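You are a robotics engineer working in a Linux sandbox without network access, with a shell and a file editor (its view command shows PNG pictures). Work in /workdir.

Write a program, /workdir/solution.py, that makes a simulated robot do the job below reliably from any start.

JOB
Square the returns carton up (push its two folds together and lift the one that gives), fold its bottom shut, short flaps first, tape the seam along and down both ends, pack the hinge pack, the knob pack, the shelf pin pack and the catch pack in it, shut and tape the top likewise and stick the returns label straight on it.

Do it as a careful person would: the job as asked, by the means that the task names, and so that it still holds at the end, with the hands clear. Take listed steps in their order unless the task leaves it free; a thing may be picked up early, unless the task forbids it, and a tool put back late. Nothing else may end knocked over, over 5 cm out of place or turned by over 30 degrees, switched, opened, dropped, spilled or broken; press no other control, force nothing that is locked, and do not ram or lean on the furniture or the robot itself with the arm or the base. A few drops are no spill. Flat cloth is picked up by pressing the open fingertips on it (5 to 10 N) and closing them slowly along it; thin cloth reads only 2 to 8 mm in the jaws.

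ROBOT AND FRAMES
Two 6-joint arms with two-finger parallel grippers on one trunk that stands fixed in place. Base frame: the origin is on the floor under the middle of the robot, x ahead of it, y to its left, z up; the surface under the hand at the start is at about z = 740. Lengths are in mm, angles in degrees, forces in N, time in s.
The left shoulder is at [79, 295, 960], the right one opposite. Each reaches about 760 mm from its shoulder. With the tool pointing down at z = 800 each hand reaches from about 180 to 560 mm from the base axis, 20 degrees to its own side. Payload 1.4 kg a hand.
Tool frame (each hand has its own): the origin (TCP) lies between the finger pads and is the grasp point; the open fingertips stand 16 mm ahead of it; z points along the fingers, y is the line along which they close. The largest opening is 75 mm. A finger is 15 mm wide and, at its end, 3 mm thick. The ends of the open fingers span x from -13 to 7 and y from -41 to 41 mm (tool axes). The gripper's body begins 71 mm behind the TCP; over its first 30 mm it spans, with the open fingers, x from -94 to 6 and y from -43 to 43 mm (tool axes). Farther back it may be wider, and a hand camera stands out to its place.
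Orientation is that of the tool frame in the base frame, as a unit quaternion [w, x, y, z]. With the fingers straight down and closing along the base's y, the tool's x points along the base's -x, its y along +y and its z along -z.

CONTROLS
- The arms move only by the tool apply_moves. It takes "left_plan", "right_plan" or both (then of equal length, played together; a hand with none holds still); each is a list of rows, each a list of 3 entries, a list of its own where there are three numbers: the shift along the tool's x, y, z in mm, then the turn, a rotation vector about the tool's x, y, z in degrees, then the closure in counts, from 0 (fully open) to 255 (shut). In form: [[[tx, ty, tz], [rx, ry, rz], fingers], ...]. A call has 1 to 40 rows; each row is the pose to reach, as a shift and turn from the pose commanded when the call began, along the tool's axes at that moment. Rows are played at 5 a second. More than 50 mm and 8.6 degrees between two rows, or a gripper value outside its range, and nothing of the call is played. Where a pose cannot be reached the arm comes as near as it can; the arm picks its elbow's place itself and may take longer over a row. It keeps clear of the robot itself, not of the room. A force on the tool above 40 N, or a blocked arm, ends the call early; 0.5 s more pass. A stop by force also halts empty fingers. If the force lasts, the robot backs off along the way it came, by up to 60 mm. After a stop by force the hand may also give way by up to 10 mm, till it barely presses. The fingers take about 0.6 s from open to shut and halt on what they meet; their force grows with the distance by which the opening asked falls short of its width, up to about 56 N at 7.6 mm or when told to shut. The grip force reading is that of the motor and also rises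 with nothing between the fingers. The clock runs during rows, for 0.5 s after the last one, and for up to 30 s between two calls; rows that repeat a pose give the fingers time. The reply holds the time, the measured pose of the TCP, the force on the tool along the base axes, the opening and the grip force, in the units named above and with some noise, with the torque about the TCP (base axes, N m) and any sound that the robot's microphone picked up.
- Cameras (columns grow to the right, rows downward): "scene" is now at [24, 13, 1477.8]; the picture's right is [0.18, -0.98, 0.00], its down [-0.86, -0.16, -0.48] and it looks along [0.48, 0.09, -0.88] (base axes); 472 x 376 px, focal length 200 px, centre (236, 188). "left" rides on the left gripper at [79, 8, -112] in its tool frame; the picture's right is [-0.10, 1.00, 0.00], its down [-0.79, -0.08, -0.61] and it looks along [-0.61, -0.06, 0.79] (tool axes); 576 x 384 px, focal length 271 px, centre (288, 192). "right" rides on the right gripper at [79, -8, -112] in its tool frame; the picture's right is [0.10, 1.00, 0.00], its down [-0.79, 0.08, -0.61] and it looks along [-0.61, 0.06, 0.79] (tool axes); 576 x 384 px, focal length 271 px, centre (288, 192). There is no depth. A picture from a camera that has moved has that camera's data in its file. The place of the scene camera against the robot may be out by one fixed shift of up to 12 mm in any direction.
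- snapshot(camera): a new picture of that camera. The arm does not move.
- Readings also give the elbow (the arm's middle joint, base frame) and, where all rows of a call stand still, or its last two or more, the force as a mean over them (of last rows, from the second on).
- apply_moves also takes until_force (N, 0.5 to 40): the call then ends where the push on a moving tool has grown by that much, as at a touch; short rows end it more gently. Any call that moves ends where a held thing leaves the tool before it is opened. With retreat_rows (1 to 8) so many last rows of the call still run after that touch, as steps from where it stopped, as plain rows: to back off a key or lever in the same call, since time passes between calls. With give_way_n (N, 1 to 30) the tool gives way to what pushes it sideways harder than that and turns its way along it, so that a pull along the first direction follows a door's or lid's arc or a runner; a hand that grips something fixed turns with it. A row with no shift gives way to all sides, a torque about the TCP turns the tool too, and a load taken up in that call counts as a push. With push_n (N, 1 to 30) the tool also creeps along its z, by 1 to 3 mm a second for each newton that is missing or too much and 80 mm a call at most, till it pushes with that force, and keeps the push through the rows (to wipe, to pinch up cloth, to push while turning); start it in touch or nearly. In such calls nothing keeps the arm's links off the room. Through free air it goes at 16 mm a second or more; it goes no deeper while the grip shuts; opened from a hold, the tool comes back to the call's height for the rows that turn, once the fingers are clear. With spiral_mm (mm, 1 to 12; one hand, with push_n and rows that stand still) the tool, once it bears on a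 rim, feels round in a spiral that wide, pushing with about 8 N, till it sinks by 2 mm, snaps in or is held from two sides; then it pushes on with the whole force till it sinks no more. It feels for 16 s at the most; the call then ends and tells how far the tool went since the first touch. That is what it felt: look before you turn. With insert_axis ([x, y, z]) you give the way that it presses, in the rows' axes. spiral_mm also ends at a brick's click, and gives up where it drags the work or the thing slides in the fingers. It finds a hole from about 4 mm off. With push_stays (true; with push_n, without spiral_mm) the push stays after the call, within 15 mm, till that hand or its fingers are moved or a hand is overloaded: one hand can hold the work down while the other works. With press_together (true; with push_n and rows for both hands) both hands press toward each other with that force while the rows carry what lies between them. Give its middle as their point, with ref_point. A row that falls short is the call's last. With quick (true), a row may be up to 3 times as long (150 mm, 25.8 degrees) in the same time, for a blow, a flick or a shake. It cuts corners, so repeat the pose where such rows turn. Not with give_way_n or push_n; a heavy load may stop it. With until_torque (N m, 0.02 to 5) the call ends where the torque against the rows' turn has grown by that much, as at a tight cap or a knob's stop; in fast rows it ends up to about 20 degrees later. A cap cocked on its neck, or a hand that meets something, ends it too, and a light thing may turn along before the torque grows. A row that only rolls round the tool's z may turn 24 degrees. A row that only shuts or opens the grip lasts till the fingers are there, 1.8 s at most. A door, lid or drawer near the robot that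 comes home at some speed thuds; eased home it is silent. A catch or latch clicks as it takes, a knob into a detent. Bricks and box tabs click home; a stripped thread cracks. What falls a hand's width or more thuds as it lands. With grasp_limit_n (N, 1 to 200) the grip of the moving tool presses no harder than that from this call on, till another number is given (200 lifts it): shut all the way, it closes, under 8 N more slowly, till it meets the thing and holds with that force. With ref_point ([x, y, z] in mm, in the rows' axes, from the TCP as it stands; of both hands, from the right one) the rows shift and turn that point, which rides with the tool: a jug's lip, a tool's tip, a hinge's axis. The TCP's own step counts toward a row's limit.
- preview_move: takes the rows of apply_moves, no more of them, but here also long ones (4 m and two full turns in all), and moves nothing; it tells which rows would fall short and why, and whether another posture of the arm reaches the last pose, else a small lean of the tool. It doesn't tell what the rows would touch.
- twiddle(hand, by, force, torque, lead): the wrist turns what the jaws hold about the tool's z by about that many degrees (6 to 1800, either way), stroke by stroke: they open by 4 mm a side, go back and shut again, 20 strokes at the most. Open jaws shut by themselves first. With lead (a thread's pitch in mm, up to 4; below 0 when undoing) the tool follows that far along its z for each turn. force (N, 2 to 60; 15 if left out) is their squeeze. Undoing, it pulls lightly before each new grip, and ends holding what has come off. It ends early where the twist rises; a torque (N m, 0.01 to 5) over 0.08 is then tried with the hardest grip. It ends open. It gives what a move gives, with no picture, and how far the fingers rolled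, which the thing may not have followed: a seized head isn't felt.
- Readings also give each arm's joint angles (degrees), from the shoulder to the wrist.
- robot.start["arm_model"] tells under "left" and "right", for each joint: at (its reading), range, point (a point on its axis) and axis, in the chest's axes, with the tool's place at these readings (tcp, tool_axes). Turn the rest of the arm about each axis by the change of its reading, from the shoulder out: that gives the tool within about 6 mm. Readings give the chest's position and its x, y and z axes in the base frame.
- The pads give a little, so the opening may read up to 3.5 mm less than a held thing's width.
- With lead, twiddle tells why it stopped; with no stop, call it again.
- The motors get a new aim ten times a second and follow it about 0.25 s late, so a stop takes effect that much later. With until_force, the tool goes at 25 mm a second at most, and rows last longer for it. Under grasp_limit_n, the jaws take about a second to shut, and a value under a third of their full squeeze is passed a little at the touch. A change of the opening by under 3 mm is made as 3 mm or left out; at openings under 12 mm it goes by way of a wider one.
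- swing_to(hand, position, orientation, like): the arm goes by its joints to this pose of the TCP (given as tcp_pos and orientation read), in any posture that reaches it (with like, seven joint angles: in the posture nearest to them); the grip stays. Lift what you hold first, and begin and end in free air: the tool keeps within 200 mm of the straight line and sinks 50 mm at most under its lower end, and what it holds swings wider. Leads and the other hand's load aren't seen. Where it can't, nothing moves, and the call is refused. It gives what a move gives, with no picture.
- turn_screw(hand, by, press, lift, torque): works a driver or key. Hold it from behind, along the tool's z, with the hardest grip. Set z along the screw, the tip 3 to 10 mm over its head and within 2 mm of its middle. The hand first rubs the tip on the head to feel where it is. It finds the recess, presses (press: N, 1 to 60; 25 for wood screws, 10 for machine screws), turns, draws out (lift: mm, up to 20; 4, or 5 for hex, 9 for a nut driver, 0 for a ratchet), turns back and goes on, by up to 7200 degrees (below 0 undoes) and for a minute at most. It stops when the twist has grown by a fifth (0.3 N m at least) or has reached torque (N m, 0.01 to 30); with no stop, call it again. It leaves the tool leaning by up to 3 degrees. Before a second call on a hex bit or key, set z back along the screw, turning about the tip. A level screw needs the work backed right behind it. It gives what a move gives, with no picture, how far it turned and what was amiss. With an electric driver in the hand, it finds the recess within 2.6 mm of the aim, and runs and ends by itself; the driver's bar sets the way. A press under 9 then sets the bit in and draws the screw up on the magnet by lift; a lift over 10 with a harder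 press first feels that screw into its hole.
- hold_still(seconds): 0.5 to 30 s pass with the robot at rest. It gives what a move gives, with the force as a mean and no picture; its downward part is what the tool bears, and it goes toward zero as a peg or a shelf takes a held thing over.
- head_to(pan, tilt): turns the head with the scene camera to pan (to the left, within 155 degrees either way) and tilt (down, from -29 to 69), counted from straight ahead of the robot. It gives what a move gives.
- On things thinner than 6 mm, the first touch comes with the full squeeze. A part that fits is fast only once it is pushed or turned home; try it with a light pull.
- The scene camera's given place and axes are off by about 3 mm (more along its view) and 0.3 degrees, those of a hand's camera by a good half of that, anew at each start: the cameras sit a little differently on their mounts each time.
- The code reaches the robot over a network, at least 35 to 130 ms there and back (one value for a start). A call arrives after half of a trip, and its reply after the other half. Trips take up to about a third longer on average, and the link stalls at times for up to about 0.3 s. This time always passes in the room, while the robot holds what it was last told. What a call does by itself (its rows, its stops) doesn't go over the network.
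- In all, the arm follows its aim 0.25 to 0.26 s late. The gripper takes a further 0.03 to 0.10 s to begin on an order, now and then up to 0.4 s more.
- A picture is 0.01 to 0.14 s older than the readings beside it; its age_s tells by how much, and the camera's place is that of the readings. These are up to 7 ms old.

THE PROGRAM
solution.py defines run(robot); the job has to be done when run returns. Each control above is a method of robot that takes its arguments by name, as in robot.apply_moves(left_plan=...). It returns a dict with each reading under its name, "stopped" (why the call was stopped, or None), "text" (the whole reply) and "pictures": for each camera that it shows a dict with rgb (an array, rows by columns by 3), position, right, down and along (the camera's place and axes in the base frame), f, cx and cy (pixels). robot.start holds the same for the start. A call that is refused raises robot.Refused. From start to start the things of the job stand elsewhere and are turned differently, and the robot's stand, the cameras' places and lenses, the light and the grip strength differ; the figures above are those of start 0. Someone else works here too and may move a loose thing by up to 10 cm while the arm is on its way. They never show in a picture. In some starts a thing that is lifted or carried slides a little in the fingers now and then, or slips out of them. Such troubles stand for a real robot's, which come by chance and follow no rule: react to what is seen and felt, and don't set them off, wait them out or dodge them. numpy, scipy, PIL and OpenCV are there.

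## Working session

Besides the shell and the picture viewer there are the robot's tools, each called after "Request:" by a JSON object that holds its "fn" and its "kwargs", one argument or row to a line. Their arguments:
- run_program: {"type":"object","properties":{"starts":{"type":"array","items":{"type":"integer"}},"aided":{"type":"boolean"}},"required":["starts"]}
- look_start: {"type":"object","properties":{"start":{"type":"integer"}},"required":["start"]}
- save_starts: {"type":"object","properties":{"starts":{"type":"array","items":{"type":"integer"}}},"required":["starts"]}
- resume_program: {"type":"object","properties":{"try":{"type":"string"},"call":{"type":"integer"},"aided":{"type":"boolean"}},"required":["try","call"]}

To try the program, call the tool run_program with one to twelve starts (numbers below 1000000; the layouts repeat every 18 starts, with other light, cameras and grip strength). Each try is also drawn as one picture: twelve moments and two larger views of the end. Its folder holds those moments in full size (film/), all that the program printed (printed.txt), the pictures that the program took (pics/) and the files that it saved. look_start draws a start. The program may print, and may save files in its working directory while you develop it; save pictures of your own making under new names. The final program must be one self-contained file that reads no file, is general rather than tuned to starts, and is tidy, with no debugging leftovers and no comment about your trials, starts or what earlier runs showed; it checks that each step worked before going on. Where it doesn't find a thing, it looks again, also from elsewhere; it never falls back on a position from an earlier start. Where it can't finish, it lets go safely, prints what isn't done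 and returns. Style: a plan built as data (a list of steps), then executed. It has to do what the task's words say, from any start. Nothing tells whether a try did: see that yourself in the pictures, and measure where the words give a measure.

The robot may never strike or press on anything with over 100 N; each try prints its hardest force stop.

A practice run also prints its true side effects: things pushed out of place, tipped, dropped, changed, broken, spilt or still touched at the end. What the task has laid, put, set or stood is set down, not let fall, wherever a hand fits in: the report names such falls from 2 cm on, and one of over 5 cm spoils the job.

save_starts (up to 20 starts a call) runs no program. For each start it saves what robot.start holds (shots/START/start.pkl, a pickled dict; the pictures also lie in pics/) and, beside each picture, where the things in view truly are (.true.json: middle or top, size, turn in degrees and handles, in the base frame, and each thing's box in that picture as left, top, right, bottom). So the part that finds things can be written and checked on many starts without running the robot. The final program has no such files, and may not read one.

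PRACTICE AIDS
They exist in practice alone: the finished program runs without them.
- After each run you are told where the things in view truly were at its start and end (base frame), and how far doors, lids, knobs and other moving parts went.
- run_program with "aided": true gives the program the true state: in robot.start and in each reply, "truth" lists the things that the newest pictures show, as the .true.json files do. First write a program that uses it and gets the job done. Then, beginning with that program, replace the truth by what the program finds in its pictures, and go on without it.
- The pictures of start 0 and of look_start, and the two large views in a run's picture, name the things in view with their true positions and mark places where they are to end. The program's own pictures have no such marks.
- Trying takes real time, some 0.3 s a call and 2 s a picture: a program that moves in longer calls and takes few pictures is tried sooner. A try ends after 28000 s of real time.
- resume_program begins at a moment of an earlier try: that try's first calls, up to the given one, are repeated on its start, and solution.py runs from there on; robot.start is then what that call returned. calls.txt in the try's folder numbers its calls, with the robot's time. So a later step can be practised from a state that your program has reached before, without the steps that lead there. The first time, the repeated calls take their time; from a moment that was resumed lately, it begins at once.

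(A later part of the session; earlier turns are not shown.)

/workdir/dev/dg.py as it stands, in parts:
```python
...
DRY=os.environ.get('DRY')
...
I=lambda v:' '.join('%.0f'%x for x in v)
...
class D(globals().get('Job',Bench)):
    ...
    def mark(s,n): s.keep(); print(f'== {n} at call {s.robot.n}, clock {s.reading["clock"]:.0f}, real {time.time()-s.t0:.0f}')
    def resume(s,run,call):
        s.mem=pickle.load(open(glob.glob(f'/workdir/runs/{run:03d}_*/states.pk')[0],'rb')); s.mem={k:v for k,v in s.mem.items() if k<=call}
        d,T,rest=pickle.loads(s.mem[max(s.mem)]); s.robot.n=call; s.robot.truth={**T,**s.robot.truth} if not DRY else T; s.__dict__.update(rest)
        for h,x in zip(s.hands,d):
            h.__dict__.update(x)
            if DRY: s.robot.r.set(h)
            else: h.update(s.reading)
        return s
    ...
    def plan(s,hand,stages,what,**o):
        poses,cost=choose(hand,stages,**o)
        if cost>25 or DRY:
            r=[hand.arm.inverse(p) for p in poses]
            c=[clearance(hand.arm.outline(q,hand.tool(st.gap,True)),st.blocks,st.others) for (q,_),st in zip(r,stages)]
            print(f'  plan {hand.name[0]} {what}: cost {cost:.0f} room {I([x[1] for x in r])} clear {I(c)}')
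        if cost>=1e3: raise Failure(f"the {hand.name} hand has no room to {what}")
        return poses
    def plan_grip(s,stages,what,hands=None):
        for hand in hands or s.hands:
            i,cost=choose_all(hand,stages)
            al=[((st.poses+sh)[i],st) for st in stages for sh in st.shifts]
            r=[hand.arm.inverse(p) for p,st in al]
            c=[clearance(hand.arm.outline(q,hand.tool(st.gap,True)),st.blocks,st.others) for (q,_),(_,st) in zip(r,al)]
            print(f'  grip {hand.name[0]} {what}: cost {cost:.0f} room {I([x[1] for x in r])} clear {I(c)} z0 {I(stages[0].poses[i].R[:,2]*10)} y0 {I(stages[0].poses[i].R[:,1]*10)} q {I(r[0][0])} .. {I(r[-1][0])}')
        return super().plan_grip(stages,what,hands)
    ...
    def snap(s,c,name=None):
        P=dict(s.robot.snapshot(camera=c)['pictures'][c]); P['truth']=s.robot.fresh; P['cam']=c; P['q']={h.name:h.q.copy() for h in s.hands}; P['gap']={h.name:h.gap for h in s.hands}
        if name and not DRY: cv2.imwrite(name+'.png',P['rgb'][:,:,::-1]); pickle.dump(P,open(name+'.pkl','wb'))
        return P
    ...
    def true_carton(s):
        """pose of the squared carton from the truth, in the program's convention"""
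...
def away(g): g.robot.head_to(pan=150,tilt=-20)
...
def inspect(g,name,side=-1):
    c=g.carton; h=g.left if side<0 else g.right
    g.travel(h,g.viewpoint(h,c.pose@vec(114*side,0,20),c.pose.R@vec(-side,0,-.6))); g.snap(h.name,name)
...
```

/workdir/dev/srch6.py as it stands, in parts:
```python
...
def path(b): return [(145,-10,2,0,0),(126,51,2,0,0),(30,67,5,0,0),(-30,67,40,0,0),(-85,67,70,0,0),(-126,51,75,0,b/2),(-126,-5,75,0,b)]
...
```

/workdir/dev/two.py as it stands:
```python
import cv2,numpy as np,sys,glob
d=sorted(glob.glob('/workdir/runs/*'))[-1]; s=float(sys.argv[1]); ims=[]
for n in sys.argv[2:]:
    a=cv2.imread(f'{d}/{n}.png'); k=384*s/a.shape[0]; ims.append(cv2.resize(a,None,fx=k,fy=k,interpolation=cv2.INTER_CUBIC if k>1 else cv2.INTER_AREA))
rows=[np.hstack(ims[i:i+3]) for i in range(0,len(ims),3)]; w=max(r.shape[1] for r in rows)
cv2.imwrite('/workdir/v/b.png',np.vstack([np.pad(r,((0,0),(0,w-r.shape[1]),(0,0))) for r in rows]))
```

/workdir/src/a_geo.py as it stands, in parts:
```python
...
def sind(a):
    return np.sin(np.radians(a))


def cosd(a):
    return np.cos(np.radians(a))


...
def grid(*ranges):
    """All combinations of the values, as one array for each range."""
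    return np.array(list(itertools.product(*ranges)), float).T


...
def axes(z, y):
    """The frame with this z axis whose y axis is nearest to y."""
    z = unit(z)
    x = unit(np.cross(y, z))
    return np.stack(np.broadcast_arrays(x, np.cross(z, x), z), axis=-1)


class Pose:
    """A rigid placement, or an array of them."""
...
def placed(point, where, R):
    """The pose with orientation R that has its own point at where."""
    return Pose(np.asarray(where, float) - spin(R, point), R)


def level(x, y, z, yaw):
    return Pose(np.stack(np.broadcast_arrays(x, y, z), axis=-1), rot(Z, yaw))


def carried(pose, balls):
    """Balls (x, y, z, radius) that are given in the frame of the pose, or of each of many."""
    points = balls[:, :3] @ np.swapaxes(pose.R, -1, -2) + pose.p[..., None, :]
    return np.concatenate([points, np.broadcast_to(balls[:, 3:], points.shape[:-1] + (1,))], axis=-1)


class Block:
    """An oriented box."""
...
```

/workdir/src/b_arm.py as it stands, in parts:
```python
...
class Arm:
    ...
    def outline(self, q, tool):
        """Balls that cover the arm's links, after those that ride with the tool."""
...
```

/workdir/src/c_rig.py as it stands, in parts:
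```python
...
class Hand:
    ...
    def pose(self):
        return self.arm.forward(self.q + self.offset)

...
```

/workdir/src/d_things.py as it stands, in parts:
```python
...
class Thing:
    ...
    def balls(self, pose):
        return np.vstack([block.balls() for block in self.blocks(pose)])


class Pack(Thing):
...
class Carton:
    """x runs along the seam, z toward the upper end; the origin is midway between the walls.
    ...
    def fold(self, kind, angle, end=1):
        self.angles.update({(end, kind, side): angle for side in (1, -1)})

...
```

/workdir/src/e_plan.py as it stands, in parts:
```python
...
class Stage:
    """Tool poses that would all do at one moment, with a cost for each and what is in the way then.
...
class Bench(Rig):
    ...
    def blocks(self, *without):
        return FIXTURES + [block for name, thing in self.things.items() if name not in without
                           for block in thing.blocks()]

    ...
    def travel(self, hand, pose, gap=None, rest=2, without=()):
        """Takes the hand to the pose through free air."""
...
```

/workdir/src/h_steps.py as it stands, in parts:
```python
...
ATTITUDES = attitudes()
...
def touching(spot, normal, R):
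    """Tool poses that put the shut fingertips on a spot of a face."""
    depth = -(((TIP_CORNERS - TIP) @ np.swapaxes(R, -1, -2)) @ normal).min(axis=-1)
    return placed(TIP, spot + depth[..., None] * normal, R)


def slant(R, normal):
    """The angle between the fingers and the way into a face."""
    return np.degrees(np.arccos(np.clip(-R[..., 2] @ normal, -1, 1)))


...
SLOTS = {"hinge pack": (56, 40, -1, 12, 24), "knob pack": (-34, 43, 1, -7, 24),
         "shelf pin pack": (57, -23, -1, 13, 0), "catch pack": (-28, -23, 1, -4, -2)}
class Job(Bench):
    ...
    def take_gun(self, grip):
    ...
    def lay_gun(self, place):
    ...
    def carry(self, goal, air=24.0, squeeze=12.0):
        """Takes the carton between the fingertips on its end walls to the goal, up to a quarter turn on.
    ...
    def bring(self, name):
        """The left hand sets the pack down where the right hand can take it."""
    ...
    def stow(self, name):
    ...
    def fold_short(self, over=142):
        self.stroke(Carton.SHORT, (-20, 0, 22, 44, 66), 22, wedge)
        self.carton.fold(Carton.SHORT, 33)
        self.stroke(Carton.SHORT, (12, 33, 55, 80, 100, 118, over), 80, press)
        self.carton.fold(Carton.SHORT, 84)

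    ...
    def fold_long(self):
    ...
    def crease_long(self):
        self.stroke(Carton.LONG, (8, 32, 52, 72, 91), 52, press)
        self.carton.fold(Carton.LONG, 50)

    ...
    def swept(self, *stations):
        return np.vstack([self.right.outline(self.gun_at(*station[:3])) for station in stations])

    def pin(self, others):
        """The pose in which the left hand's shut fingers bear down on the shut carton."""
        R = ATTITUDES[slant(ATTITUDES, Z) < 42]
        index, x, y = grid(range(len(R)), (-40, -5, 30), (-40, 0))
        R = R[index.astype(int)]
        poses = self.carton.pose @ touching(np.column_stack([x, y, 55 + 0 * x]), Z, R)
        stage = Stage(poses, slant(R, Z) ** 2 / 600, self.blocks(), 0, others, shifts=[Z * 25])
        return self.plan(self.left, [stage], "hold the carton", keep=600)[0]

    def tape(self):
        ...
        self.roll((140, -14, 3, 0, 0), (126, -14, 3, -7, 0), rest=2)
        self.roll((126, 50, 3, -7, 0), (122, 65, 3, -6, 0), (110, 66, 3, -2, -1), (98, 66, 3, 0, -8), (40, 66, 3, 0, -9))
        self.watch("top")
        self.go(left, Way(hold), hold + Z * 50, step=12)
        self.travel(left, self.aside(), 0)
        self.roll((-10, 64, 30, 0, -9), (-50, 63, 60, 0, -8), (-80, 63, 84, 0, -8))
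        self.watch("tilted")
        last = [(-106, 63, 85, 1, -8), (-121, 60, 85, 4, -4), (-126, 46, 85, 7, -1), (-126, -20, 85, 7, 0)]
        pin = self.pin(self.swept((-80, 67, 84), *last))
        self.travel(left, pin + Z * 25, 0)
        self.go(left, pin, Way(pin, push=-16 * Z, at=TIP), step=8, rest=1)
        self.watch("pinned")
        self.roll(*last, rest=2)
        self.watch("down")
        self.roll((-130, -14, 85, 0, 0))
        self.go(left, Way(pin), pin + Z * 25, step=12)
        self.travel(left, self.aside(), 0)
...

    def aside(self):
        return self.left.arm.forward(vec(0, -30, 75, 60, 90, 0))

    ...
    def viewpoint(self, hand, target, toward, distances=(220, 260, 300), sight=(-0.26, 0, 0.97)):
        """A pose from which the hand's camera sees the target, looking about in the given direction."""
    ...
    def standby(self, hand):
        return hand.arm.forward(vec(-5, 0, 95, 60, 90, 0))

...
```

```bash
cd /workdir; ./lg 1 260; python3 dev/two.py 1.1 br cr dr er fr fl
```

```text
/workdir/runs/076_start5
  grip l take the label: cost 2 room 22 16 34 clear 20 20 40 z0 9 -1 -3 y0 3 -0 9 q 33 44 135 -66 117 -79 .. 33 30 137 -54 117 -79
   ## 4 before e -1 1 -2 F 0 -1 2 g 30.6/0 ('-3 32 95', {'centre': [558.0, 144.0, 815.0], 'size': [76.0, 114.0, 0.0], 'yaw': -94.0, 'tilt': 0, 'foot_top_z': [814.0, 816.0]})
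   ## 7 at e 1 1 3 F -1 1 2 g 30.6/0 ('-2 11 58', {'centre': [558.0, 144.0, 815.0], 'size': [76.0, 114.0, 0.0], 'yaw': -94.0, 'tilt': 0, 'foot_top_z': [814.0, 816.0]})
   ## 10 shut e 2 0 6 F -6 1 5 g 0.0/54 ('-2 14 55', {'centre': [558.0, 144.0, 822.0], 'size': [76.0, 114.0, 0.0], 'yaw': -94.0, 'tilt': 0, 'foot_top_z': [815.0, 828.0]})
== shut at call 10, clock 14, real 20
   ## 13 up10 e 1 0 -0 F 1 -1 -2 g 0.0/54 ('-2 15 55', {'centre': [552.0, 144.0, 826.0], 'size': [76.0, 114.0, 0.0], 'yaw': -94.0, 'tilt': 0, 'foot_top_z': [815.0, 838.0]})
   ## 16 up35 e 2 -2 0 F 1 -0 -2 g 0.0/55 ('-1 1 57', {'centre': [535.0, 143.0, 837.0], 'size': [76.0, 114.0, 0.0], 'yaw': -95.0, 'tilt': 20, 'foot_top_z': [815.0, 858.0]})
   ## 19 up80 e 2 -2 1 F 1 -1 -3 g 0.0/54 ('-1 -12 56', {'centre': [519.0, 144.0, 871.0], 'size': [76.0, 114.0, 0.0], 'yaw': -95.0, 'tilt': 35, 'foot_top_z': [838.0, 904.0]})
== held at call 19, clock 21, real 37
```

View /workdir/v/b.png

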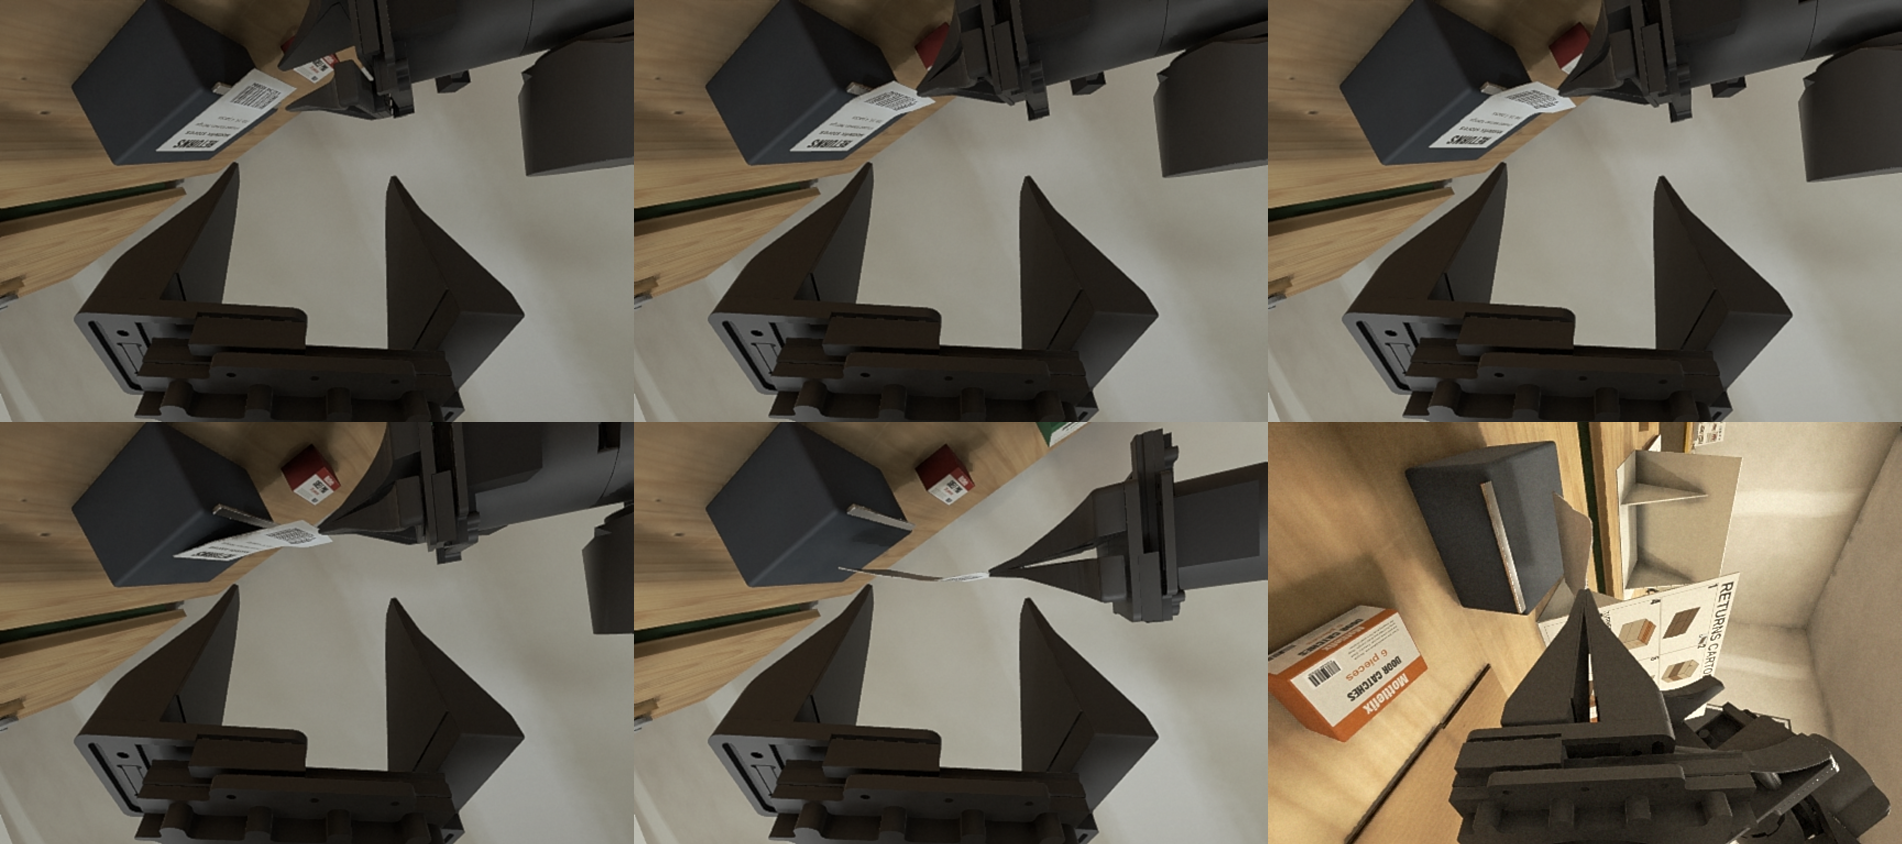

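```bash
cd /workdir; cat > solution.py <<'E'
import sys; sys.path.insert(0,'/workdir/dev')
from dg import *
def run(robot):
    g=D(robot,5).resume(76,19); L,R=g.hands
    goal=level(400,-215,753,-180)
    def watch(tag,name=None):
        if DRY: return
        g.snap('left'); a=g.robot.fresh.get('returns label'); 
        g.snap('right',name); a=g.robot.fresh.get('returns label') or a
        P=L.pose()
        print('   ##',g.robot.n,tag,'e',I(P.p-L.aim.pose.p),'F',I(L.force),I(R.force),'g %.1f/%.0f'%(L.gap,L.squeeze),a and (I(goal.inv()@vec(*a['centre'])),{k:v for k,v in a.items() if k not in('name','box','size','centre')}))
    face=np.sign(L.pose().R[2,1])
    def hold(chord,tilt,back=0,up=0): return goal@placed(TIP,vec(0,57-99*cosd(chord)-back,99*sind(chord)+up),rot(X,-tilt)@axes(Y,face*Z))
    g.travel(R,g.standby(R))
    g.travel(L,hold(40,25,0,30)); 
    g.travel(R,g.viewpoint(R,goal@vec(0,0,10),vec(.8,.5,-.6),distances=(240,280)))
    watch('above','a')
    for k,(c,t) in enumerate([(40,25),(25,27),(12,30),(4,30)]):
        g.go(L,hold(c,t),step=5,rest=2); watch(c,'bcde'[k])
    g.mark('down')
    g.go(L,Way(gap=8),rest=3); watch('open','f')
    g.go(L,hold(4,30,10,4),hold(4,30,25,10),step=4,rest=2); watch('back','g')
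    g.go(L,hold(4,30,50,40),step=8,rest=2); watch('off','h'); g.mark('off')
    away(g)
E
./dr
```

```text
  plan r look: cost 0 room 33 clear 40
== down at call 26, clock 17, real 0
  !! room left 0.9
  !! room left -1.2
== off at call 29, clock 23, real 1
```

```bash
cd /workdir; sed -i 's/level(400,-215,753,-180)/level(410,-215,753,-160)/' solution.py; ./dr
```

```text
  plan r look: cost 0 room 35 clear 40
== down at call 26, clock 16, real 1
== off at call 29, clock 22, real 1
```

Request:
{"fn": "resume_program", "kwargs": {
  "try": "076_start5",
  "call": 19,
  "aided": true
}}

```text
start 5: the program ran to its end; ended at 50 s after 27 calls; force stops 0; side effects: rc label is still touched; picture: runs/077_start5/film.png
truly, at the start (base frame, mm): returns carton middle [393.0, -97.0, 742.0], turned -90.0 degrees; hinge pack middle [292.0, 218.0, 760.0], turned 31.0 degrees; returns carton inside top [346.0, -97.0, 823.0], turned -90.0 degrees; knob pack middle [344.0, 339.0, 759.0], turned 170.0 degrees; shelf pin pack middle [500.0, 291.0, 755.0], turned 85.0 degrees; catch pack middle [422.0, 123.0, 757.0], turned 173.0 degrees; returns label middle [558.0, 144.0, 815.0], turned -94.0 degrees; returns carton left bottom flap middle [304.0, -67.0, 748.0], turned to 0.0 degrees (shut 90.0, open 0.0); returns carton front bottom flap middle [300.0, -97.0, 742.0], turned to 0.0 degrees (shut 90.0, open 0.0); returns carton left wall middle [394.0, -67.0, 748.0], turned to 2.0 degrees (shut 90.0, open 0.0); returns carton back bottom flap middle [299.0, -257.0, 751.0], turned to 0.0 degrees (shut 90.0, open 0.0); returns carton back wall middle [393.0, -257.0, 751.0], turned to 178.0 degrees (shut 90.0, open 0.0); returns carton left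 top flap middle [483.0, -67.0, 748.0], turned to 0.0 degrees (shut 90.0, open 0.0); returns carton front top flap middle [487.0, -97.0, 742.0], turned to 0.0 degrees (shut 90.0, open 0.0); returns carton back top flap middle [487.0, -257.0, 751.0], turned to 0.0 degrees (shut 90.0, open 0.0); label feeder middle [583.0, 142.0, 777.0], turned -94.0 degrees
truly, at the end (base frame, mm): returns label middle [382.0, -159.0, 775.0], turned -155.0 degrees; returns carton back wall middle [368.0, -180.0, 754.0], turned to 177.1 degrees (shut 90.0, open 0.0); returns carton right wall middle [371.0, -211.0, 746.0], turned to 2.9 degrees (shut 90.0, open 0.0); returns carton back top flap middle [462.0, -173.0, 754.0], turned to 0.0 degrees (shut 90.0, open 0.0); returns carton left wall middle [353.0, 9.0, 750.0], turned to 2.9 degrees (shut 90.0, open 0.0); returns carton back bottom flap middle [275.0, -188.0, 754.0], turned to 0.0 degrees (shut 90.0, open 0.0); returns carton front top flap middle [449.0, -14.0, 742.0], turned to 0.0 degrees (shut 90.0, open 0.0); returns carton right bottom flap middle [281.0, -218.0, 746.0], turned to -0.0 degrees (shut 90.0, open 0.0); returns carton front bottom flap middle [262.0, -29.0, 742.0], turned to 0.0 degrees (shut 90.0, open 0.0); returns carton left top flap middle [443.0, 16.0, 750.0], turned to 0.0 degrees (shut 90.0, open 0.0); returns carton left bottom flap middle [264.0, 2.0, 750.0], turned to 0.0 degrees (shut 90.0, open 0.0); red tape gun middle [398.0, -488.0, 769.0], turned -16.0 degrees; label feeder middle [583.0, 142.0, 777.0], turned -94.0 degrees; carton leaflet middle [745.0, -219.0, 873.0], turned -85.0 degrees
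truly, parts that move: returns carton left bottom flap turns from 90 (shut) to 0 (open) degrees: 0 at the start, 0 to 0 on the way, 0 at the end; returns carton front bottom flap turns from 90 (shut) to 0 (open) degrees: 0 at the start, 0 to 0 on the way, 0 at the end; returns carton left wall turns from 90 (shut) to 0 (open) degrees: 2 at the start, 2 to 2.9 on the way, 2.9 at the end; returns carton back bottom flap turns from 90 (shut) to 0 (open) degrees: 0 at the start, 0 to 0 on the way, 0 at the end; returns carton back wall turns from 90 (shut) to 0 (open) degrees: 178 at the start, 177.1 to 178 on the way, 177.1 at the end; returns carton left top flap turns from 90 (shut) to 0 (open) degrees: 0 at the start, 0 to 0 on the way, 0 at the end; returns carton front top flap turns from 90 (shut) to 0 (open) degrees: 0 at the start, 0 to 0 on the way, 0 at the end; returns carton back top flap turns from 90 (shut) to 0 (open) degrees: 0 at the start, 0 to 0 on the way, 0 at the end
```

```bash
cd /workdir; ./lg 1 260; python3 dev/two.py 1.1 b c e f g h
```

```text
/workdir/runs/077_start5
   ## 24 above e -0 0 4 F -2 2 2 -0 0 1 g 0.0/55 ('8 16 65', {'yaw': -159.0, 'tilt': 39, 'foot_top_z': [784.0, 852.0]})
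   ## 27 40 e -1 2 -3 F -0 1 1 1 -0 2 g 0.0/55 ('8 17 31', {'yaw': -159.0, 'tilt': 34, 'foot_top_z': [753.0, 815.0]})
   ## 30 25 e 1 0 1 F -0 -1 0 -0 1 1 g 0.0/56 ('9 10 22', {'yaw': -160.0, 'tilt': 22, 'foot_top_z': [753.0, 797.0]})
   ## 33 12 e 2 -1 4 F -2 2 3 -0 0 2 g 0.0/55 ('9 5 13', {'yaw': -160.0, 'tilt': 6, 'foot_top_z': [753.0, 780.0]})
   ## 36 4 e 2 -2 8 F -2 3 4 -0 -0 2 g 0.0/55 ('9 6 8', {'yaw': -160.0, 'tilt': 0, 'foot_top_z': [752.0, 770.0]})
== down at call 36, clock 40, real 44
   ## 39 open e 2 -1 6 F -1 -1 1 -0 0 1 g 8.1/0 ('9 4 5', {'yaw': -160.0, 'tilt': 0, 'foot_top_z': [753.0, 764.0]})
   ## 42 back e -1 2 -5 F 0 -3 -2 -0 -0 2 g 8.1/0 ('10 -25 4', {'yaw': -158.0, 'tilt': 0, 'foot_top_z': [753.0, 761.0]})
   ## 45 off e 1 1 -3 F 1 -2 -4 0 0 0 g 8.1/0 ('7 -62 21', {'yaw': -155.0, 'tilt': 0, 'foot_top_z': [755.0, 793.0]})
== off at call 45, clock 47, real 65
```

View /workdir/v/b.png

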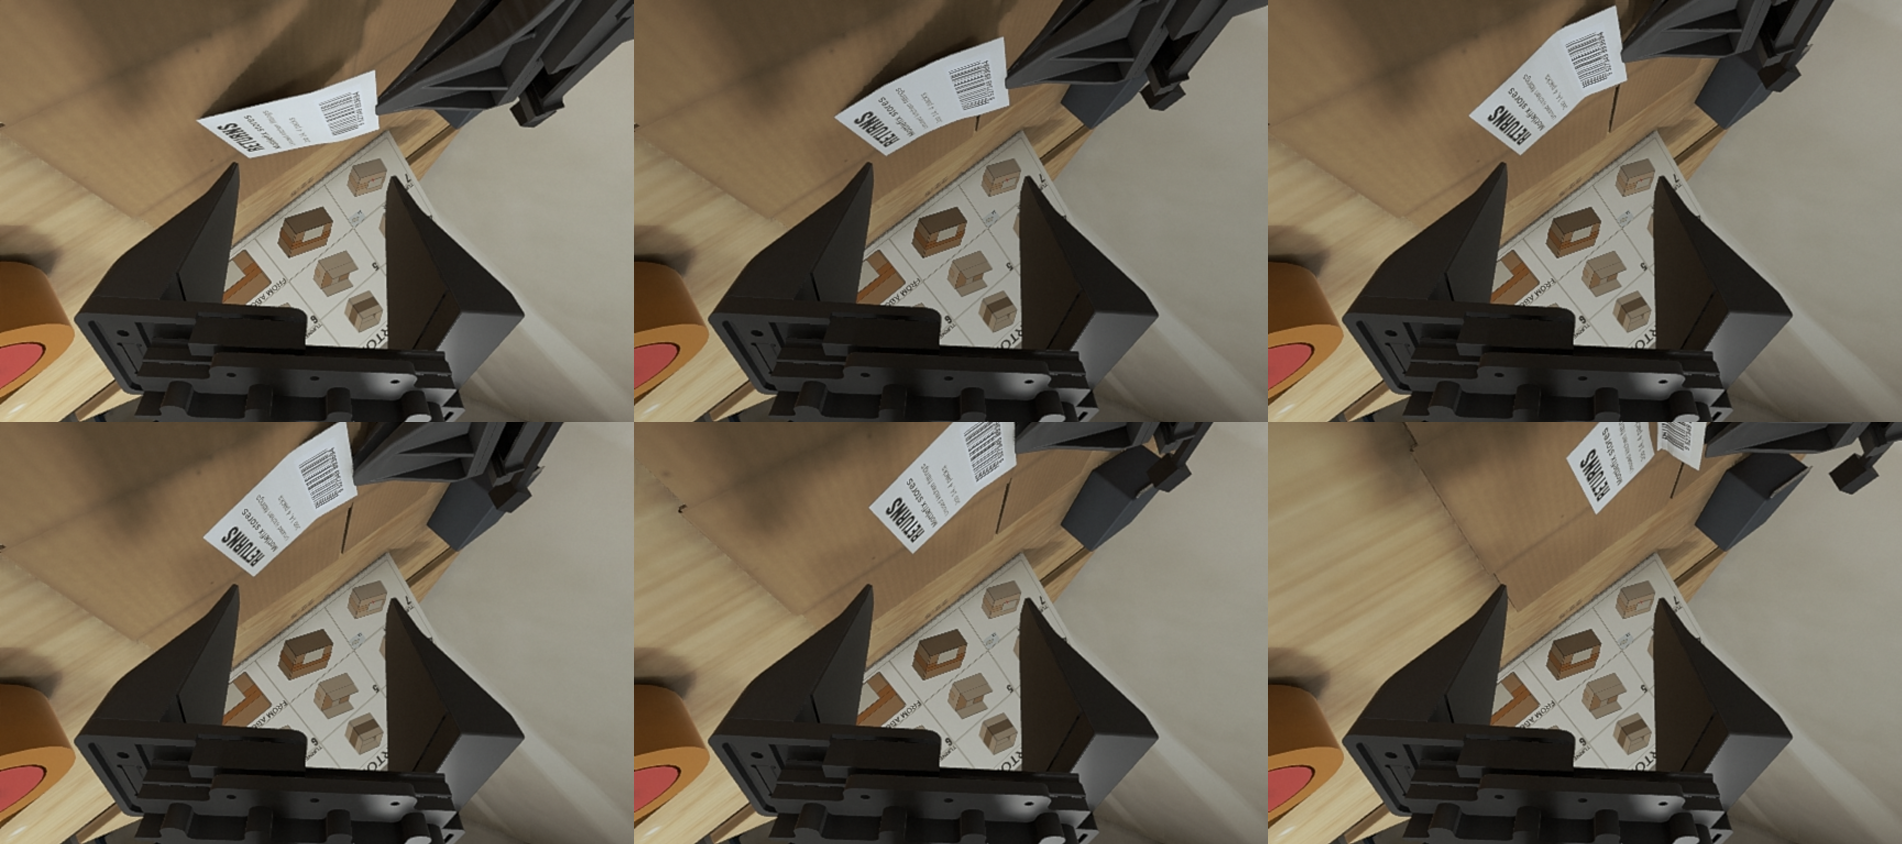

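```bash
cd /workdir; cat > solution.py <<'E'
import sys; sys.path.insert(0,'/workdir/dev')
from dg import *
def run(robot):
    g=D(robot,5).resume(77,36); L,R=g.hands
    goal=level(410,-215,753,-160)
    def watch(tag,name=None):
        if DRY: return
        g.snap('right',name); a=g.robot.fresh.get('returns label'); 
        g.snap('left',name+'l'); a=g.robot.fresh.get('returns label') or a
        P=L.pose()
        print('   ##',g.robot.n,tag,'e',I(P.p-L.aim.pose.p),'F',I(L.force),'|',I(R.force),'g %.1f/%.0f'%(L.gap,L.squeeze),a and (I(goal.inv()@vec(*a['centre'])),{k:v for k,v in a.items() if k not in('name','box','size','centre')}))
    face=np.sign(L.pose().R[2,1])
    def hold(chord,tilt,back=0,up=0): return goal@placed(TIP,vec(0,57-99*cosd(chord)-back,99*sind(chord)+up),rot(X,-tilt)@axes(Y,face*Z))
    Rs=ATTITUDES[slant(ATTITUDES,Z)<42]
    p,=g.plan(R,[Stage(touching(goal@vec(9,12,0),Z,Rs),slant(Rs,Z)**2/600,g.blocks(),0,L.outline(),shifts=[Z*40])],'pin')
    g.travel(R,p+Z*40,0); g.go(R,p,Way(p,push=-14*Z,at=TIP),step=8,rest=2); watch('pinned','a')
    g.go(L,Way(gap=12),rest=3); watch('open','b')
    for k,(b,u) in enumerate([(8,0),(16,2),(26,5),(45,15)]):
        g.go(L,hold(4,30,b,u),step=4,rest=2); watch(b,'cdef'[k])
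    g.go(L,hold(4,30,80,60),step=8,rest=2); watch('off','g'); g.mark('off')
    g.go(R,Way(p),p+Z*40,step=8); g.travel(R,g.viewpoint(R,goal@vec(0,0,10),vec(.8,.5,-.6),distances=(240,280)),60); watch('end','h')
    away(g)
E
./dr
```

```text
  plan r pin: cost 0 room 48 clear 17
== off at call 44, clock 16, real 1
  plan r look: cost 0 room 35 clear 40
```

Request:
{"fn": "resume_program", "kwargs": {
  "try": "077_start5",
  "call": 36,
  "aided": true
}}

```text
start 5: the program ran to its end; ended at 69 s after 27 calls; force stops 0; side effects: none; picture: runs/078_start5/film.png
truly, at the start (base frame, mm): returns carton middle [393.0, -97.0, 742.0], turned -90.0 degrees; hinge pack middle [292.0, 218.0, 760.0], turned 31.0 degrees; returns carton inside top [346.0, -97.0, 823.0], turned -90.0 degrees; knob pack middle [344.0, 339.0, 759.0], turned 170.0 degrees; shelf pin pack middle [500.0, 291.0, 755.0], turned 85.0 degrees; catch pack middle [422.0, 123.0, 757.0], turned 173.0 degrees; returns label middle [558.0, 144.0, 815.0], turned -94.0 degrees; returns carton left bottom flap middle [304.0, -67.0, 748.0], turned to 0.0 degrees (shut 90.0, open 0.0); returns carton front bottom flap middle [300.0, -97.0, 742.0], turned to 0.0 degrees (shut 90.0, open 0.0); returns carton left wall middle [394.0, -67.0, 748.0], turned to 2.0 degrees (shut 90.0, open 0.0); returns carton back bottom flap middle [299.0, -257.0, 751.0], turned to 0.0 degrees (shut 90.0, open 0.0); returns carton back wall middle [393.0, -257.0, 751.0], turned to 178.0 degrees (shut 90.0, open 0.0); returns carton left top flap middle [483.0, -67.0, 748.0], turned to 0.0 degrees (shut 90.0, open 0.0); returns carton front top flap middle [487.0, -97.0, 742.0], turned to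 0.0 degrees (shut 90.0, open 0.0); returns carton back top flap middle [487.0, -257.0, 751.0], turned to 0.0 degrees (shut 90.0, open 0.0); label feeder middle [583.0, 142.0, 777.0], turned -94.0 degrees
truly, at the end (base frame, mm): returns carton inside top [348.0, -97.0, 823.0], turned -91.0 degrees; returns label middle [403.0, -222.0, 754.0], turned -160.0 degrees; returns carton left wall middle [395.0, -68.0, 748.0], turned to 2.0 degrees (shut 90.0, open 0.0); returns carton left bottom flap middle [306.0, -66.0, 748.0], turned to 0.0 degrees (shut 90.0, open 0.0); returns carton front bottom flap middle [301.0, -96.0, 742.0], turned to 0.0 degrees (shut 90.0, open 0.0); returns carton back wall middle [393.0, -258.0, 751.0], turned to 178.0 degrees (shut 90.0, open 0.0); returns carton back bottom flap middle [299.0, -256.0, 751.0], turned to 0.0 degrees (shut 90.0, open 0.0); returns carton left top flap middle [485.0, -69.0, 748.0], turned to 0.0 degrees (shut 90.0, open 0.0); returns carton front top flap middle [489.0, -99.0, 742.0], turned to 0.0 degrees (shut 90.0, open 0.0); returns carton back top flap middle [486.0, -259.0, 751.0], turned to 0.0 degrees (shut 90.0, open 0.0); red tape gun middle [398.0, -488.0, 769.0], turned -16.0 degrees; label feeder middle [583.0, 142.0, 777.0], turned -94.0 degrees; carton leaflet middle [745.0, -219.0, 873.0], turned -85.0 degrees
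truly, parts that move: returns carton left bottom flap turns from 90 (shut) to 0 (open) degrees: 0 at the start, 0 to 0 on the way, 0 at the end; returns carton front bottom flap turns from 90 (shut) to 0 (open) degrees: 0 at the start, 0 to 0 on the way, 0 at the end; returns carton left wall turns from 90 (shut) to 0 (open) degrees: 2 at the start, 2 to 2 on the way, 2 at the end; returns carton back bottom flap turns from 90 (shut) to 0 (open) degrees: 0 at the start, 0 to 0 on the way, 0 at the end; returns carton back wall turns from 90 (shut) to 0 (open) degrees: 178 at the start, 178 to 178 on the way, 178 at the end; returns carton left top flap turns from 90 (shut) to 0 (open) degrees: 0 at the start, 0 to 0 on the way, 0 at the end; returns carton front top flap turns from 90 (shut) to 0 (open) degrees: 0 at the start, 0 to 0 on the way, 0 at the end; returns carton back top flap turns from 90 (shut) to 0 (open) degrees: 0 at the start, 0 to 0 on the way, 0 at the end
```

```bash
cd /workdir; ./lg 1 260; python3 dev/two.py 1.1 a c e f g h
```

```text
/workdir/runs/078_start5
   ## 40 pinned e 2 -3 9 F -1 0 3 | -1 1 7 g 0.0/54 ('9 7 8', {'yaw': -160.0, 'tilt': 2, 'foot_top_z': [750.0, 773.0]})
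   ## 43 open e 1 -1 5 F -2 1 2 | -1 1 9 g 12.0/0 ('9 4 2', {'yaw': -160.0, 'tilt': 2, 'foot_top_z': [750.0, 760.0]})
   ## 46 8 e 2 -3 3 F 1 -2 -1 | -1 -1 8 g 12.0/0 ('9 4 1', {'yaw': -160.0, 'tilt': 2, 'foot_top_z': [750.0, 758.0]})
   ## 49 16 e 2 -2 2 F 1 -3 -1 | -0 1 8 g 12.0/0 ('9 4 1', {'yaw': -160.0, 'tilt': 2, 'foot_top_z': [750.0, 757.0]})
   ## 52 26 e 0 -0 -1 F 0 -2 -3 | -1 -0 9 g 12.0/0 ('9 4 1', {'yaw': -160.0, 'tilt': 2, 'foot_top_z': [750.0, 757.0]})
   ## 55 45 e -0 2 -6 F 1 -1 -2 | -0 -0 10 g 12.0/0 ('9 4 1', {'yaw': -160.0, 'tilt': 2, 'foot_top_z': [750.0, 757.0]})
   ## 58 off e 2 -1 -1 F 0 -3 -4 | -0 -0 8 g 12.0/0 ('9 4 1', {'yaw': -160.0, 'tilt': 2, 'foot_top_z': [750.0, 757.0]})
== off at call 58, clock 60, real 62
   ## 62 end e 2 -0 -1 F 2 -1 -2 | 2 -1 -1 g 12.0/0 ('9 4 1', {'yaw': -160.0, 'tilt': 0, 'foot_top_z': [753.0, 755.0]})
```

View /workdir/v/b.png

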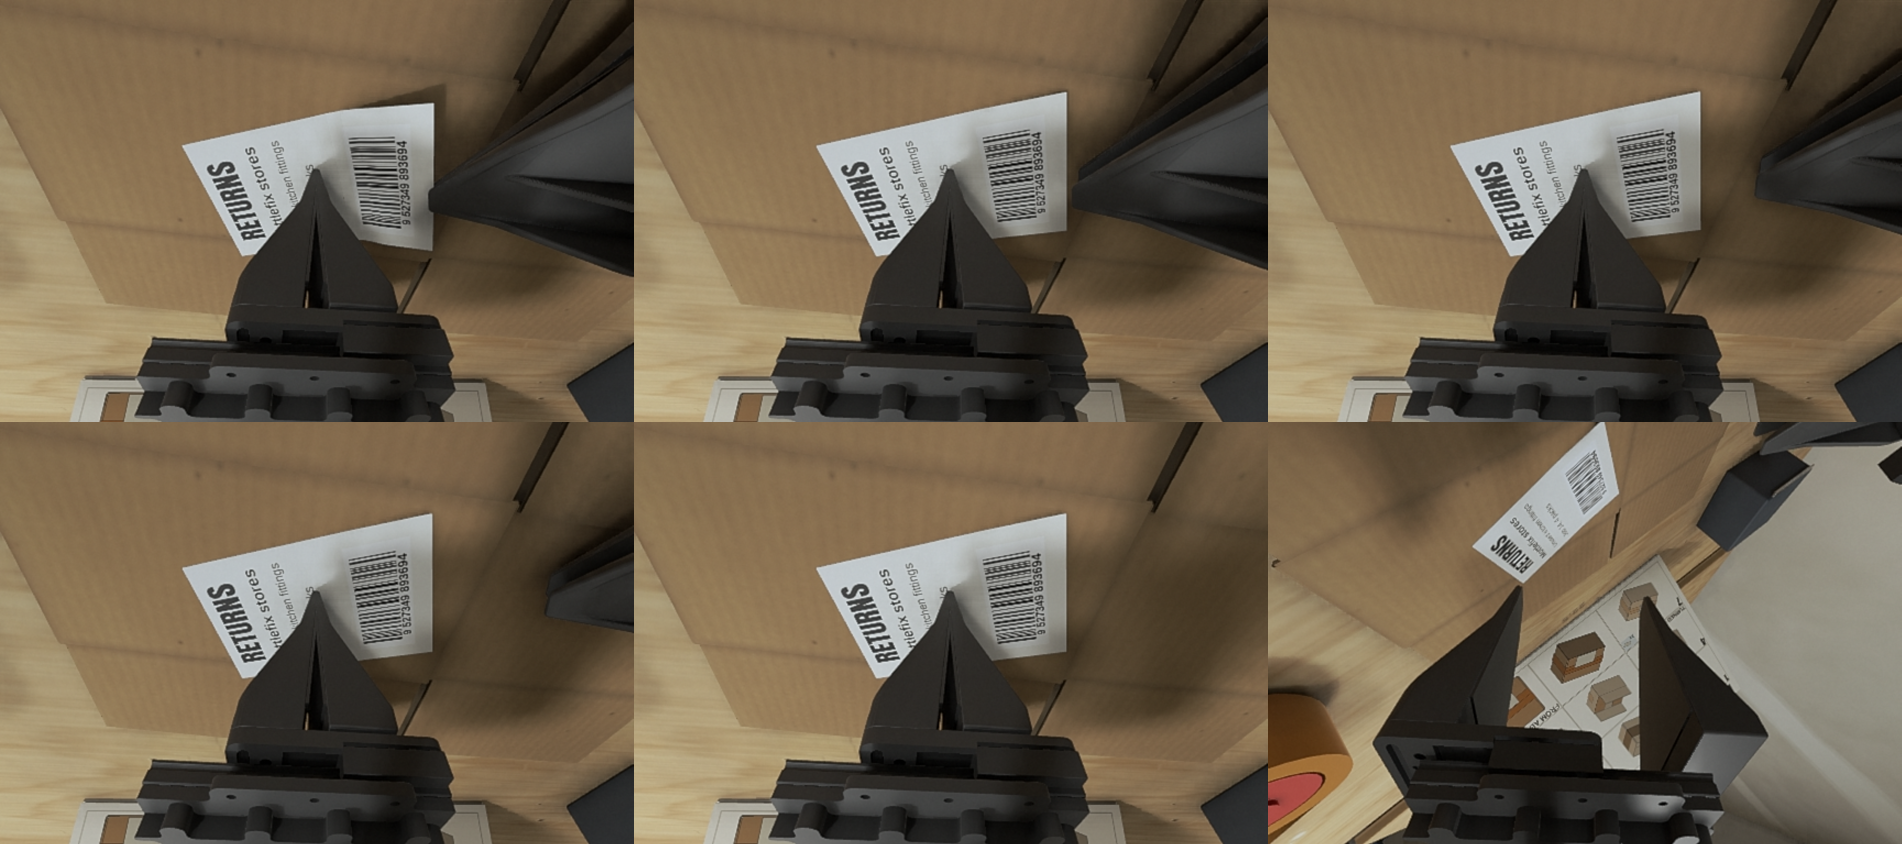

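```bash
cd /workdir; python3 - <<'E'
p='src/h_steps.py'; s=open(p).read()
s=s.replace('''    def pin(self, others):
        """The pose in which the left hand's shut fingers bear down on the shut carton."""
        R = ATTITUDES[slant(ATTITUDES, Z) < 42]
        index, x, y = grid(range(len(R)), (-40, -5, 30), (-40, 0))
        R = R[index.astype(int)]
        poses = self.carton.pose @ touching(np.column_stack([x, y, 55 + 0 * x]), Z, R)
        stage = Stage(poses, slant(R, Z) ** 2 / 600, self.blocks(), 0, others, shifts=[Z * 25])
        return self.plan(self.left, [stage], "hold the carton", keep=600)[0]
''','''    def pin(self, hand, spots, others):
        """The pose in which the shut fingers bear down on one of the spots on the shut carton."""
        R = ATTITUDES[slant(ATTITUDES, Z) < 42]
        index, spot = grid(range(len(R)), range(len(spots))).astype(int)
        top = np.column_stack([spots, np.full(len(spots), 55)])
        stage = Stage(self.carton.pose @ touching(top[spot], Z, R[index]), slant(R[index], Z) ** 2 / 600,
                      self.blocks(), 0, others, shifts=[Z * 25])
        return self.plan(hand, [stage], "hold the carton", keep=600)[0]
''')
s=s.replace("pin = self.pin(self.swept((-80, 67, 84), *last))","pin = self.pin(left, grid((-40, -5, 30), (-40, 0)).T, self.swept((-80, 67, 84), *last))")
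s=s.replace('''    def aside(self):''','''    # ------------------------------------------------------------ the label

    def label_holds(self, grip):
        """The left hand's poses as it lays the label on the near half of the top, far end first, and backs off."""
        place = self.carton.pose @ Pose((0, -41, 55), rot(Z, -90))
        stations = ((40, 25, 0, 30), (40, 25, 0, 0), (25, 27, 0, 0), (12, 30, 0, 0), (4, 30, 0, 0), (4, 30, 26, 4),
                    (4, 30, 60, 45))
        return [place @ Pose((0, 57 - 100 * cosd(chord) - back, 100 * sind(chord) + up), rot(X, -tilt)) @ grip
                for chord, tilt, back, up in stations]

    def take_label(self):
        hand, label = self.left, self.things["feeder"].pose @ Pose((0, -26, 38))
        tilt, slew, face = grid((15, 20, 25, 30), range(-60, 61, 10), (1, -1))
        grips, back = placed(TIP, (0, 0, 0), rot(Z, slew) @ axes(Y, face[:, None] * Z)), -label.R[:, 1]
        start = label @ Pose((0, -43, 0), rot(X, -tilt)) @ grips
        stages = [Stage(start, tilt / 10 + slew ** 2 / 200, self.blocks("feeder"), 30, shifts=[back * 40, Z * 80])]
        stages += [Stage(poses, 0, self.blocks("carton")) for poses in self.label_holds(grips)]
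        _, (start, *holds) = self.plan_grip(stages, "take the label", [hand])
        self.travel(hand, start + back * 40, 30)
        self.go(hand, start, step=8, rest=2)
        self.go(hand, Way(gap=0), rest=4)
        self.go(hand, start + Z * 10 + back * 5, start + Z * 35 + back * 20, start + Z * 80 + back * 30, step=7, rest=1)
        hand.held = carried(start.inv() @ label, Block(Pose((0, 0, -25)), (76, 114, 50)).balls(30))
        return holds

    def stick_label(self, holds):
        left, right, carton = self.left, self.right, self.carton
        self.travel(left, holds[0], without=["carton"])
        self.watch("above")
        self.go(left, *holds[1:5], step=5, rest=2)
        left.held = np.zeros((0, 4))
        pin = self.pin(right, [(12, -41)], left.outline())
        self.travel(right, pin + Z * 25, 0)
        self.go(right, pin, Way(pin, push=-14 * Z, at=TIP), step=8, rest=1)
        self.go(left, Way(gap=12), rest=3)
        self.go(left, holds[5], step=4, rest=2)
        self.go(left, holds[6], step=10)
        self.watch("freed")
        self.travel(left, self.standby(left))
        self.go(right, Way(pin), pin + Z * 14, step=10)
        for along in (26, -12, -50):
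            spot = pin + carton.pose.R[:, 0] * along
            self.go(right, spot + Z * 14, spot, Way(spot, push=-12 * Z, at=TIP), step=8, rest=2)
            self.go(right, Way(spot), spot + Z * 14, step=10)
        self.go(right, spot + Z * 40)

    def aside(self):''')
open(p,'w').write(s)
E
cat > solution.py <<'E'
import sys; sys.path.insert(0,'/workdir/dev')
from dg import *
def run(robot):
    g=D(robot,5).resume(72,233); L,R=g.hands
    for k in SLOTS: t=g.things[k]; g.things[k]=Pack(t.pose,t.boxes[0][1])
    c=g.things['carton']=Carton(level(397,-155,795,-87)); c.fold(0,90,-1); c.fold(1,90,-1)
    w=D.watch; D.watch=lambda s,t:None
    g.carry(level(385,-230,795,-88),air=3); g.travel(R,g.standby(R));  g.travel(L,g.standby(L)); c.pose=g.true_carton(); g.mark('moved')
    for name in SLOTS:
        g.bring(name); g.travel(L,g.standby(L))
        if not DRY: g.snap('scene'); t=g.robot.fresh[name]; print(name,'planned',I(g.things[name].pose.p),round(g.things[name].pose.yaw),'is',t['centre'],t['yaw']); g.things[name].pose=level(*t['centre'],t['yaw'])
        g.stow(name); g.travel(R,g.standby(R)); c.pose=g.true_carton(); g.mark(name)
    for k in SLOTS: g.things.pop(k)
    D.watch=w
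    g.carry(level(438,-122,795,-86),air=3); c.pose=g.true_carton(); g.watch('moved'); g.mark('moved')
    g.travel(R,g.standby(R));  g.travel(L,g.standby(L))
    g.fold_short(134); c.pose=g.true_carton(); g.mark('short')
    g.travel(L,g.standby(L))
    g.fold_long(); c.pose=g.true_carton(); g.mark('long')
    g.crease_long(); c.pose=g.true_carton(); g.mark('creased')
    g.travel(L,g.standby(L))
    g.take_gun(g.WORK_GRIP); g.mark('gun')
    g.tape(); g.mark('taped')
    c.pose=g.true_carton(); g.lay_gun(level(343,-651,769,22)); g.travel(R,g.standby(R)); inspect(g,'l0'); g.mark('seen')
    g.stick_label(g.take_label()); inspect(g,'r0',1); g.travel(R,g.standby(R)); g.mark('label')
E
./dr
```

```text
  plan r turn the carton over: cost 16 room 20 20 21 22 16 17 17 clear 16 16 16 16 16 16 16
== moved at call 246, clock 23, real 4
  grip l fetch the hinge pack: cost 0 room 42 46 35 25 clear 34 40 28 28 z0 0 0 -10 y0 -5 9 0 q 12 21 133 26 90 43 .. 40 50 67 63 90 10
  plan r take the hinge pack: cost 0 room 27 clear 36
== hinge pack at call 264, clock 72, real 5
  grip l fetch the knob pack: cost 0 room 56 45 33 24 clear 32 40 24 24 z0 0 0 -10 y0 2 10 0 q -5 29 119 31 90 -15 .. 41 53 63 64 90 26
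  plan r take the knob pack: cost 0 room 44 clear 32
== knob pack at call 282, clock 122, real 7
  grip l fetch the shelf pin pack: cost 0 room 37 32 36 27 clear 24 40 24 31 z0 0 0 -10 y0 -10 1 0 q -4 51 82 47 90 81 .. 40 51 68 61 90 10
  plan r take the shelf pin pack: cost 0 room 27 clear 26
== shelf pin pack at call 300, clock 175, real 9
  grip l fetch the catch pack: cost 1 room 64 53 50 44 clear 15 40 27 40 z0 3 -0 -10 y0 1 10 0 q 26 39 103 24 95 18 .. 37 34 96 44 76 -68
  plan r take the catch pack: cost 0 room 33 clear 31
== catch pack at call 318, clock 225, real 11
  plan r turn the carton over: cost 19 room 16 15 20 26 30 29 29 clear 16 16 16 16 16 16 16
== moved at call 329, clock 246, real 14
  plan l fold the flaps: cost 27 room 15 21 16 12 10 clear 27 12 12 12 10
  plan r fold the flaps: cost 15 room 19 18 28 19 28 clear 27 11 10 10 8
  plan l fold the flaps: cost 18 room 44 45 46 44 46 49 39 clear 39 16 16 16 16 16 12
  plan r fold the flaps: cost 10 room 16 21 26 24 28 31 33 clear 39 16 16 16 16 16 16
== short at call 348, clock 295, real 19
  plan r hold the flaps down: cost 2 room 62 clear 16
  grip l fold a long flap: cost 30 room 24 19 30 28 15 3 34 28 clear 15 24 18 21 22 13 20 27 z0 1 -10 -2 y0 10 1 0 q 20 42 97 -26 26 -21 .. 19 31 128 -53 30 -53
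  grip l fold a long flap: cost 4 room 35 28 27 20 17 15 22 15 clear 40 40 40 20 16 13 19 40 z0 1 -10 -2 y0 10 1 0 q 32 20 138 -52 37 -14 .. 18 31 124 -37 17 13
  grip r fold a long flap: cost 1241 room -2 -12 -8 -16 -20 -25 -13 -22 clear 25 40 21 16 11 9 10 40 z0 -1 10 -2 y0 10 1 0 q -17 55 99 90 23 24 .. -23 65 80 110 34 51
== long at call 369, clock 342, real 23
  plan l fold the flaps: cost 15 room 22 31 24 31 31 clear 40 20 16 16 16
  plan r fold the flaps: cost 7 room 19 21 22 23 23 clear 40 23 16 16 14
== creased at call 376, clock 357, real 26
== gun at call 381, clock 373, real 27
  plan l hold the flaps down: cost 2 room 36 clear 40
   grip fix 0 0 0 0 0 0
  plan l hold the carton: cost 1 room 26 clear 16
== taped at call 398, clock 437, real 29
  plan l look: cost 0 room 40 clear 40
== seen at call 407, clock 461, real 30
  grip l take the label: cost 3 room 22 17 22 42 42 42 43 43 41 38 clear 40 40 40 40 40 40 40 40 40 40 z0 9 -1 -4 y0 -4 0 -9 q 19 38 142 -64 103 96 .. 24 28 111 2 40 47
  plan r hold the carton: cost 0 room 28 clear 16
  plan r look: cost 3 room 13 clear 33
== label at call 431, clock 525, real 32
```

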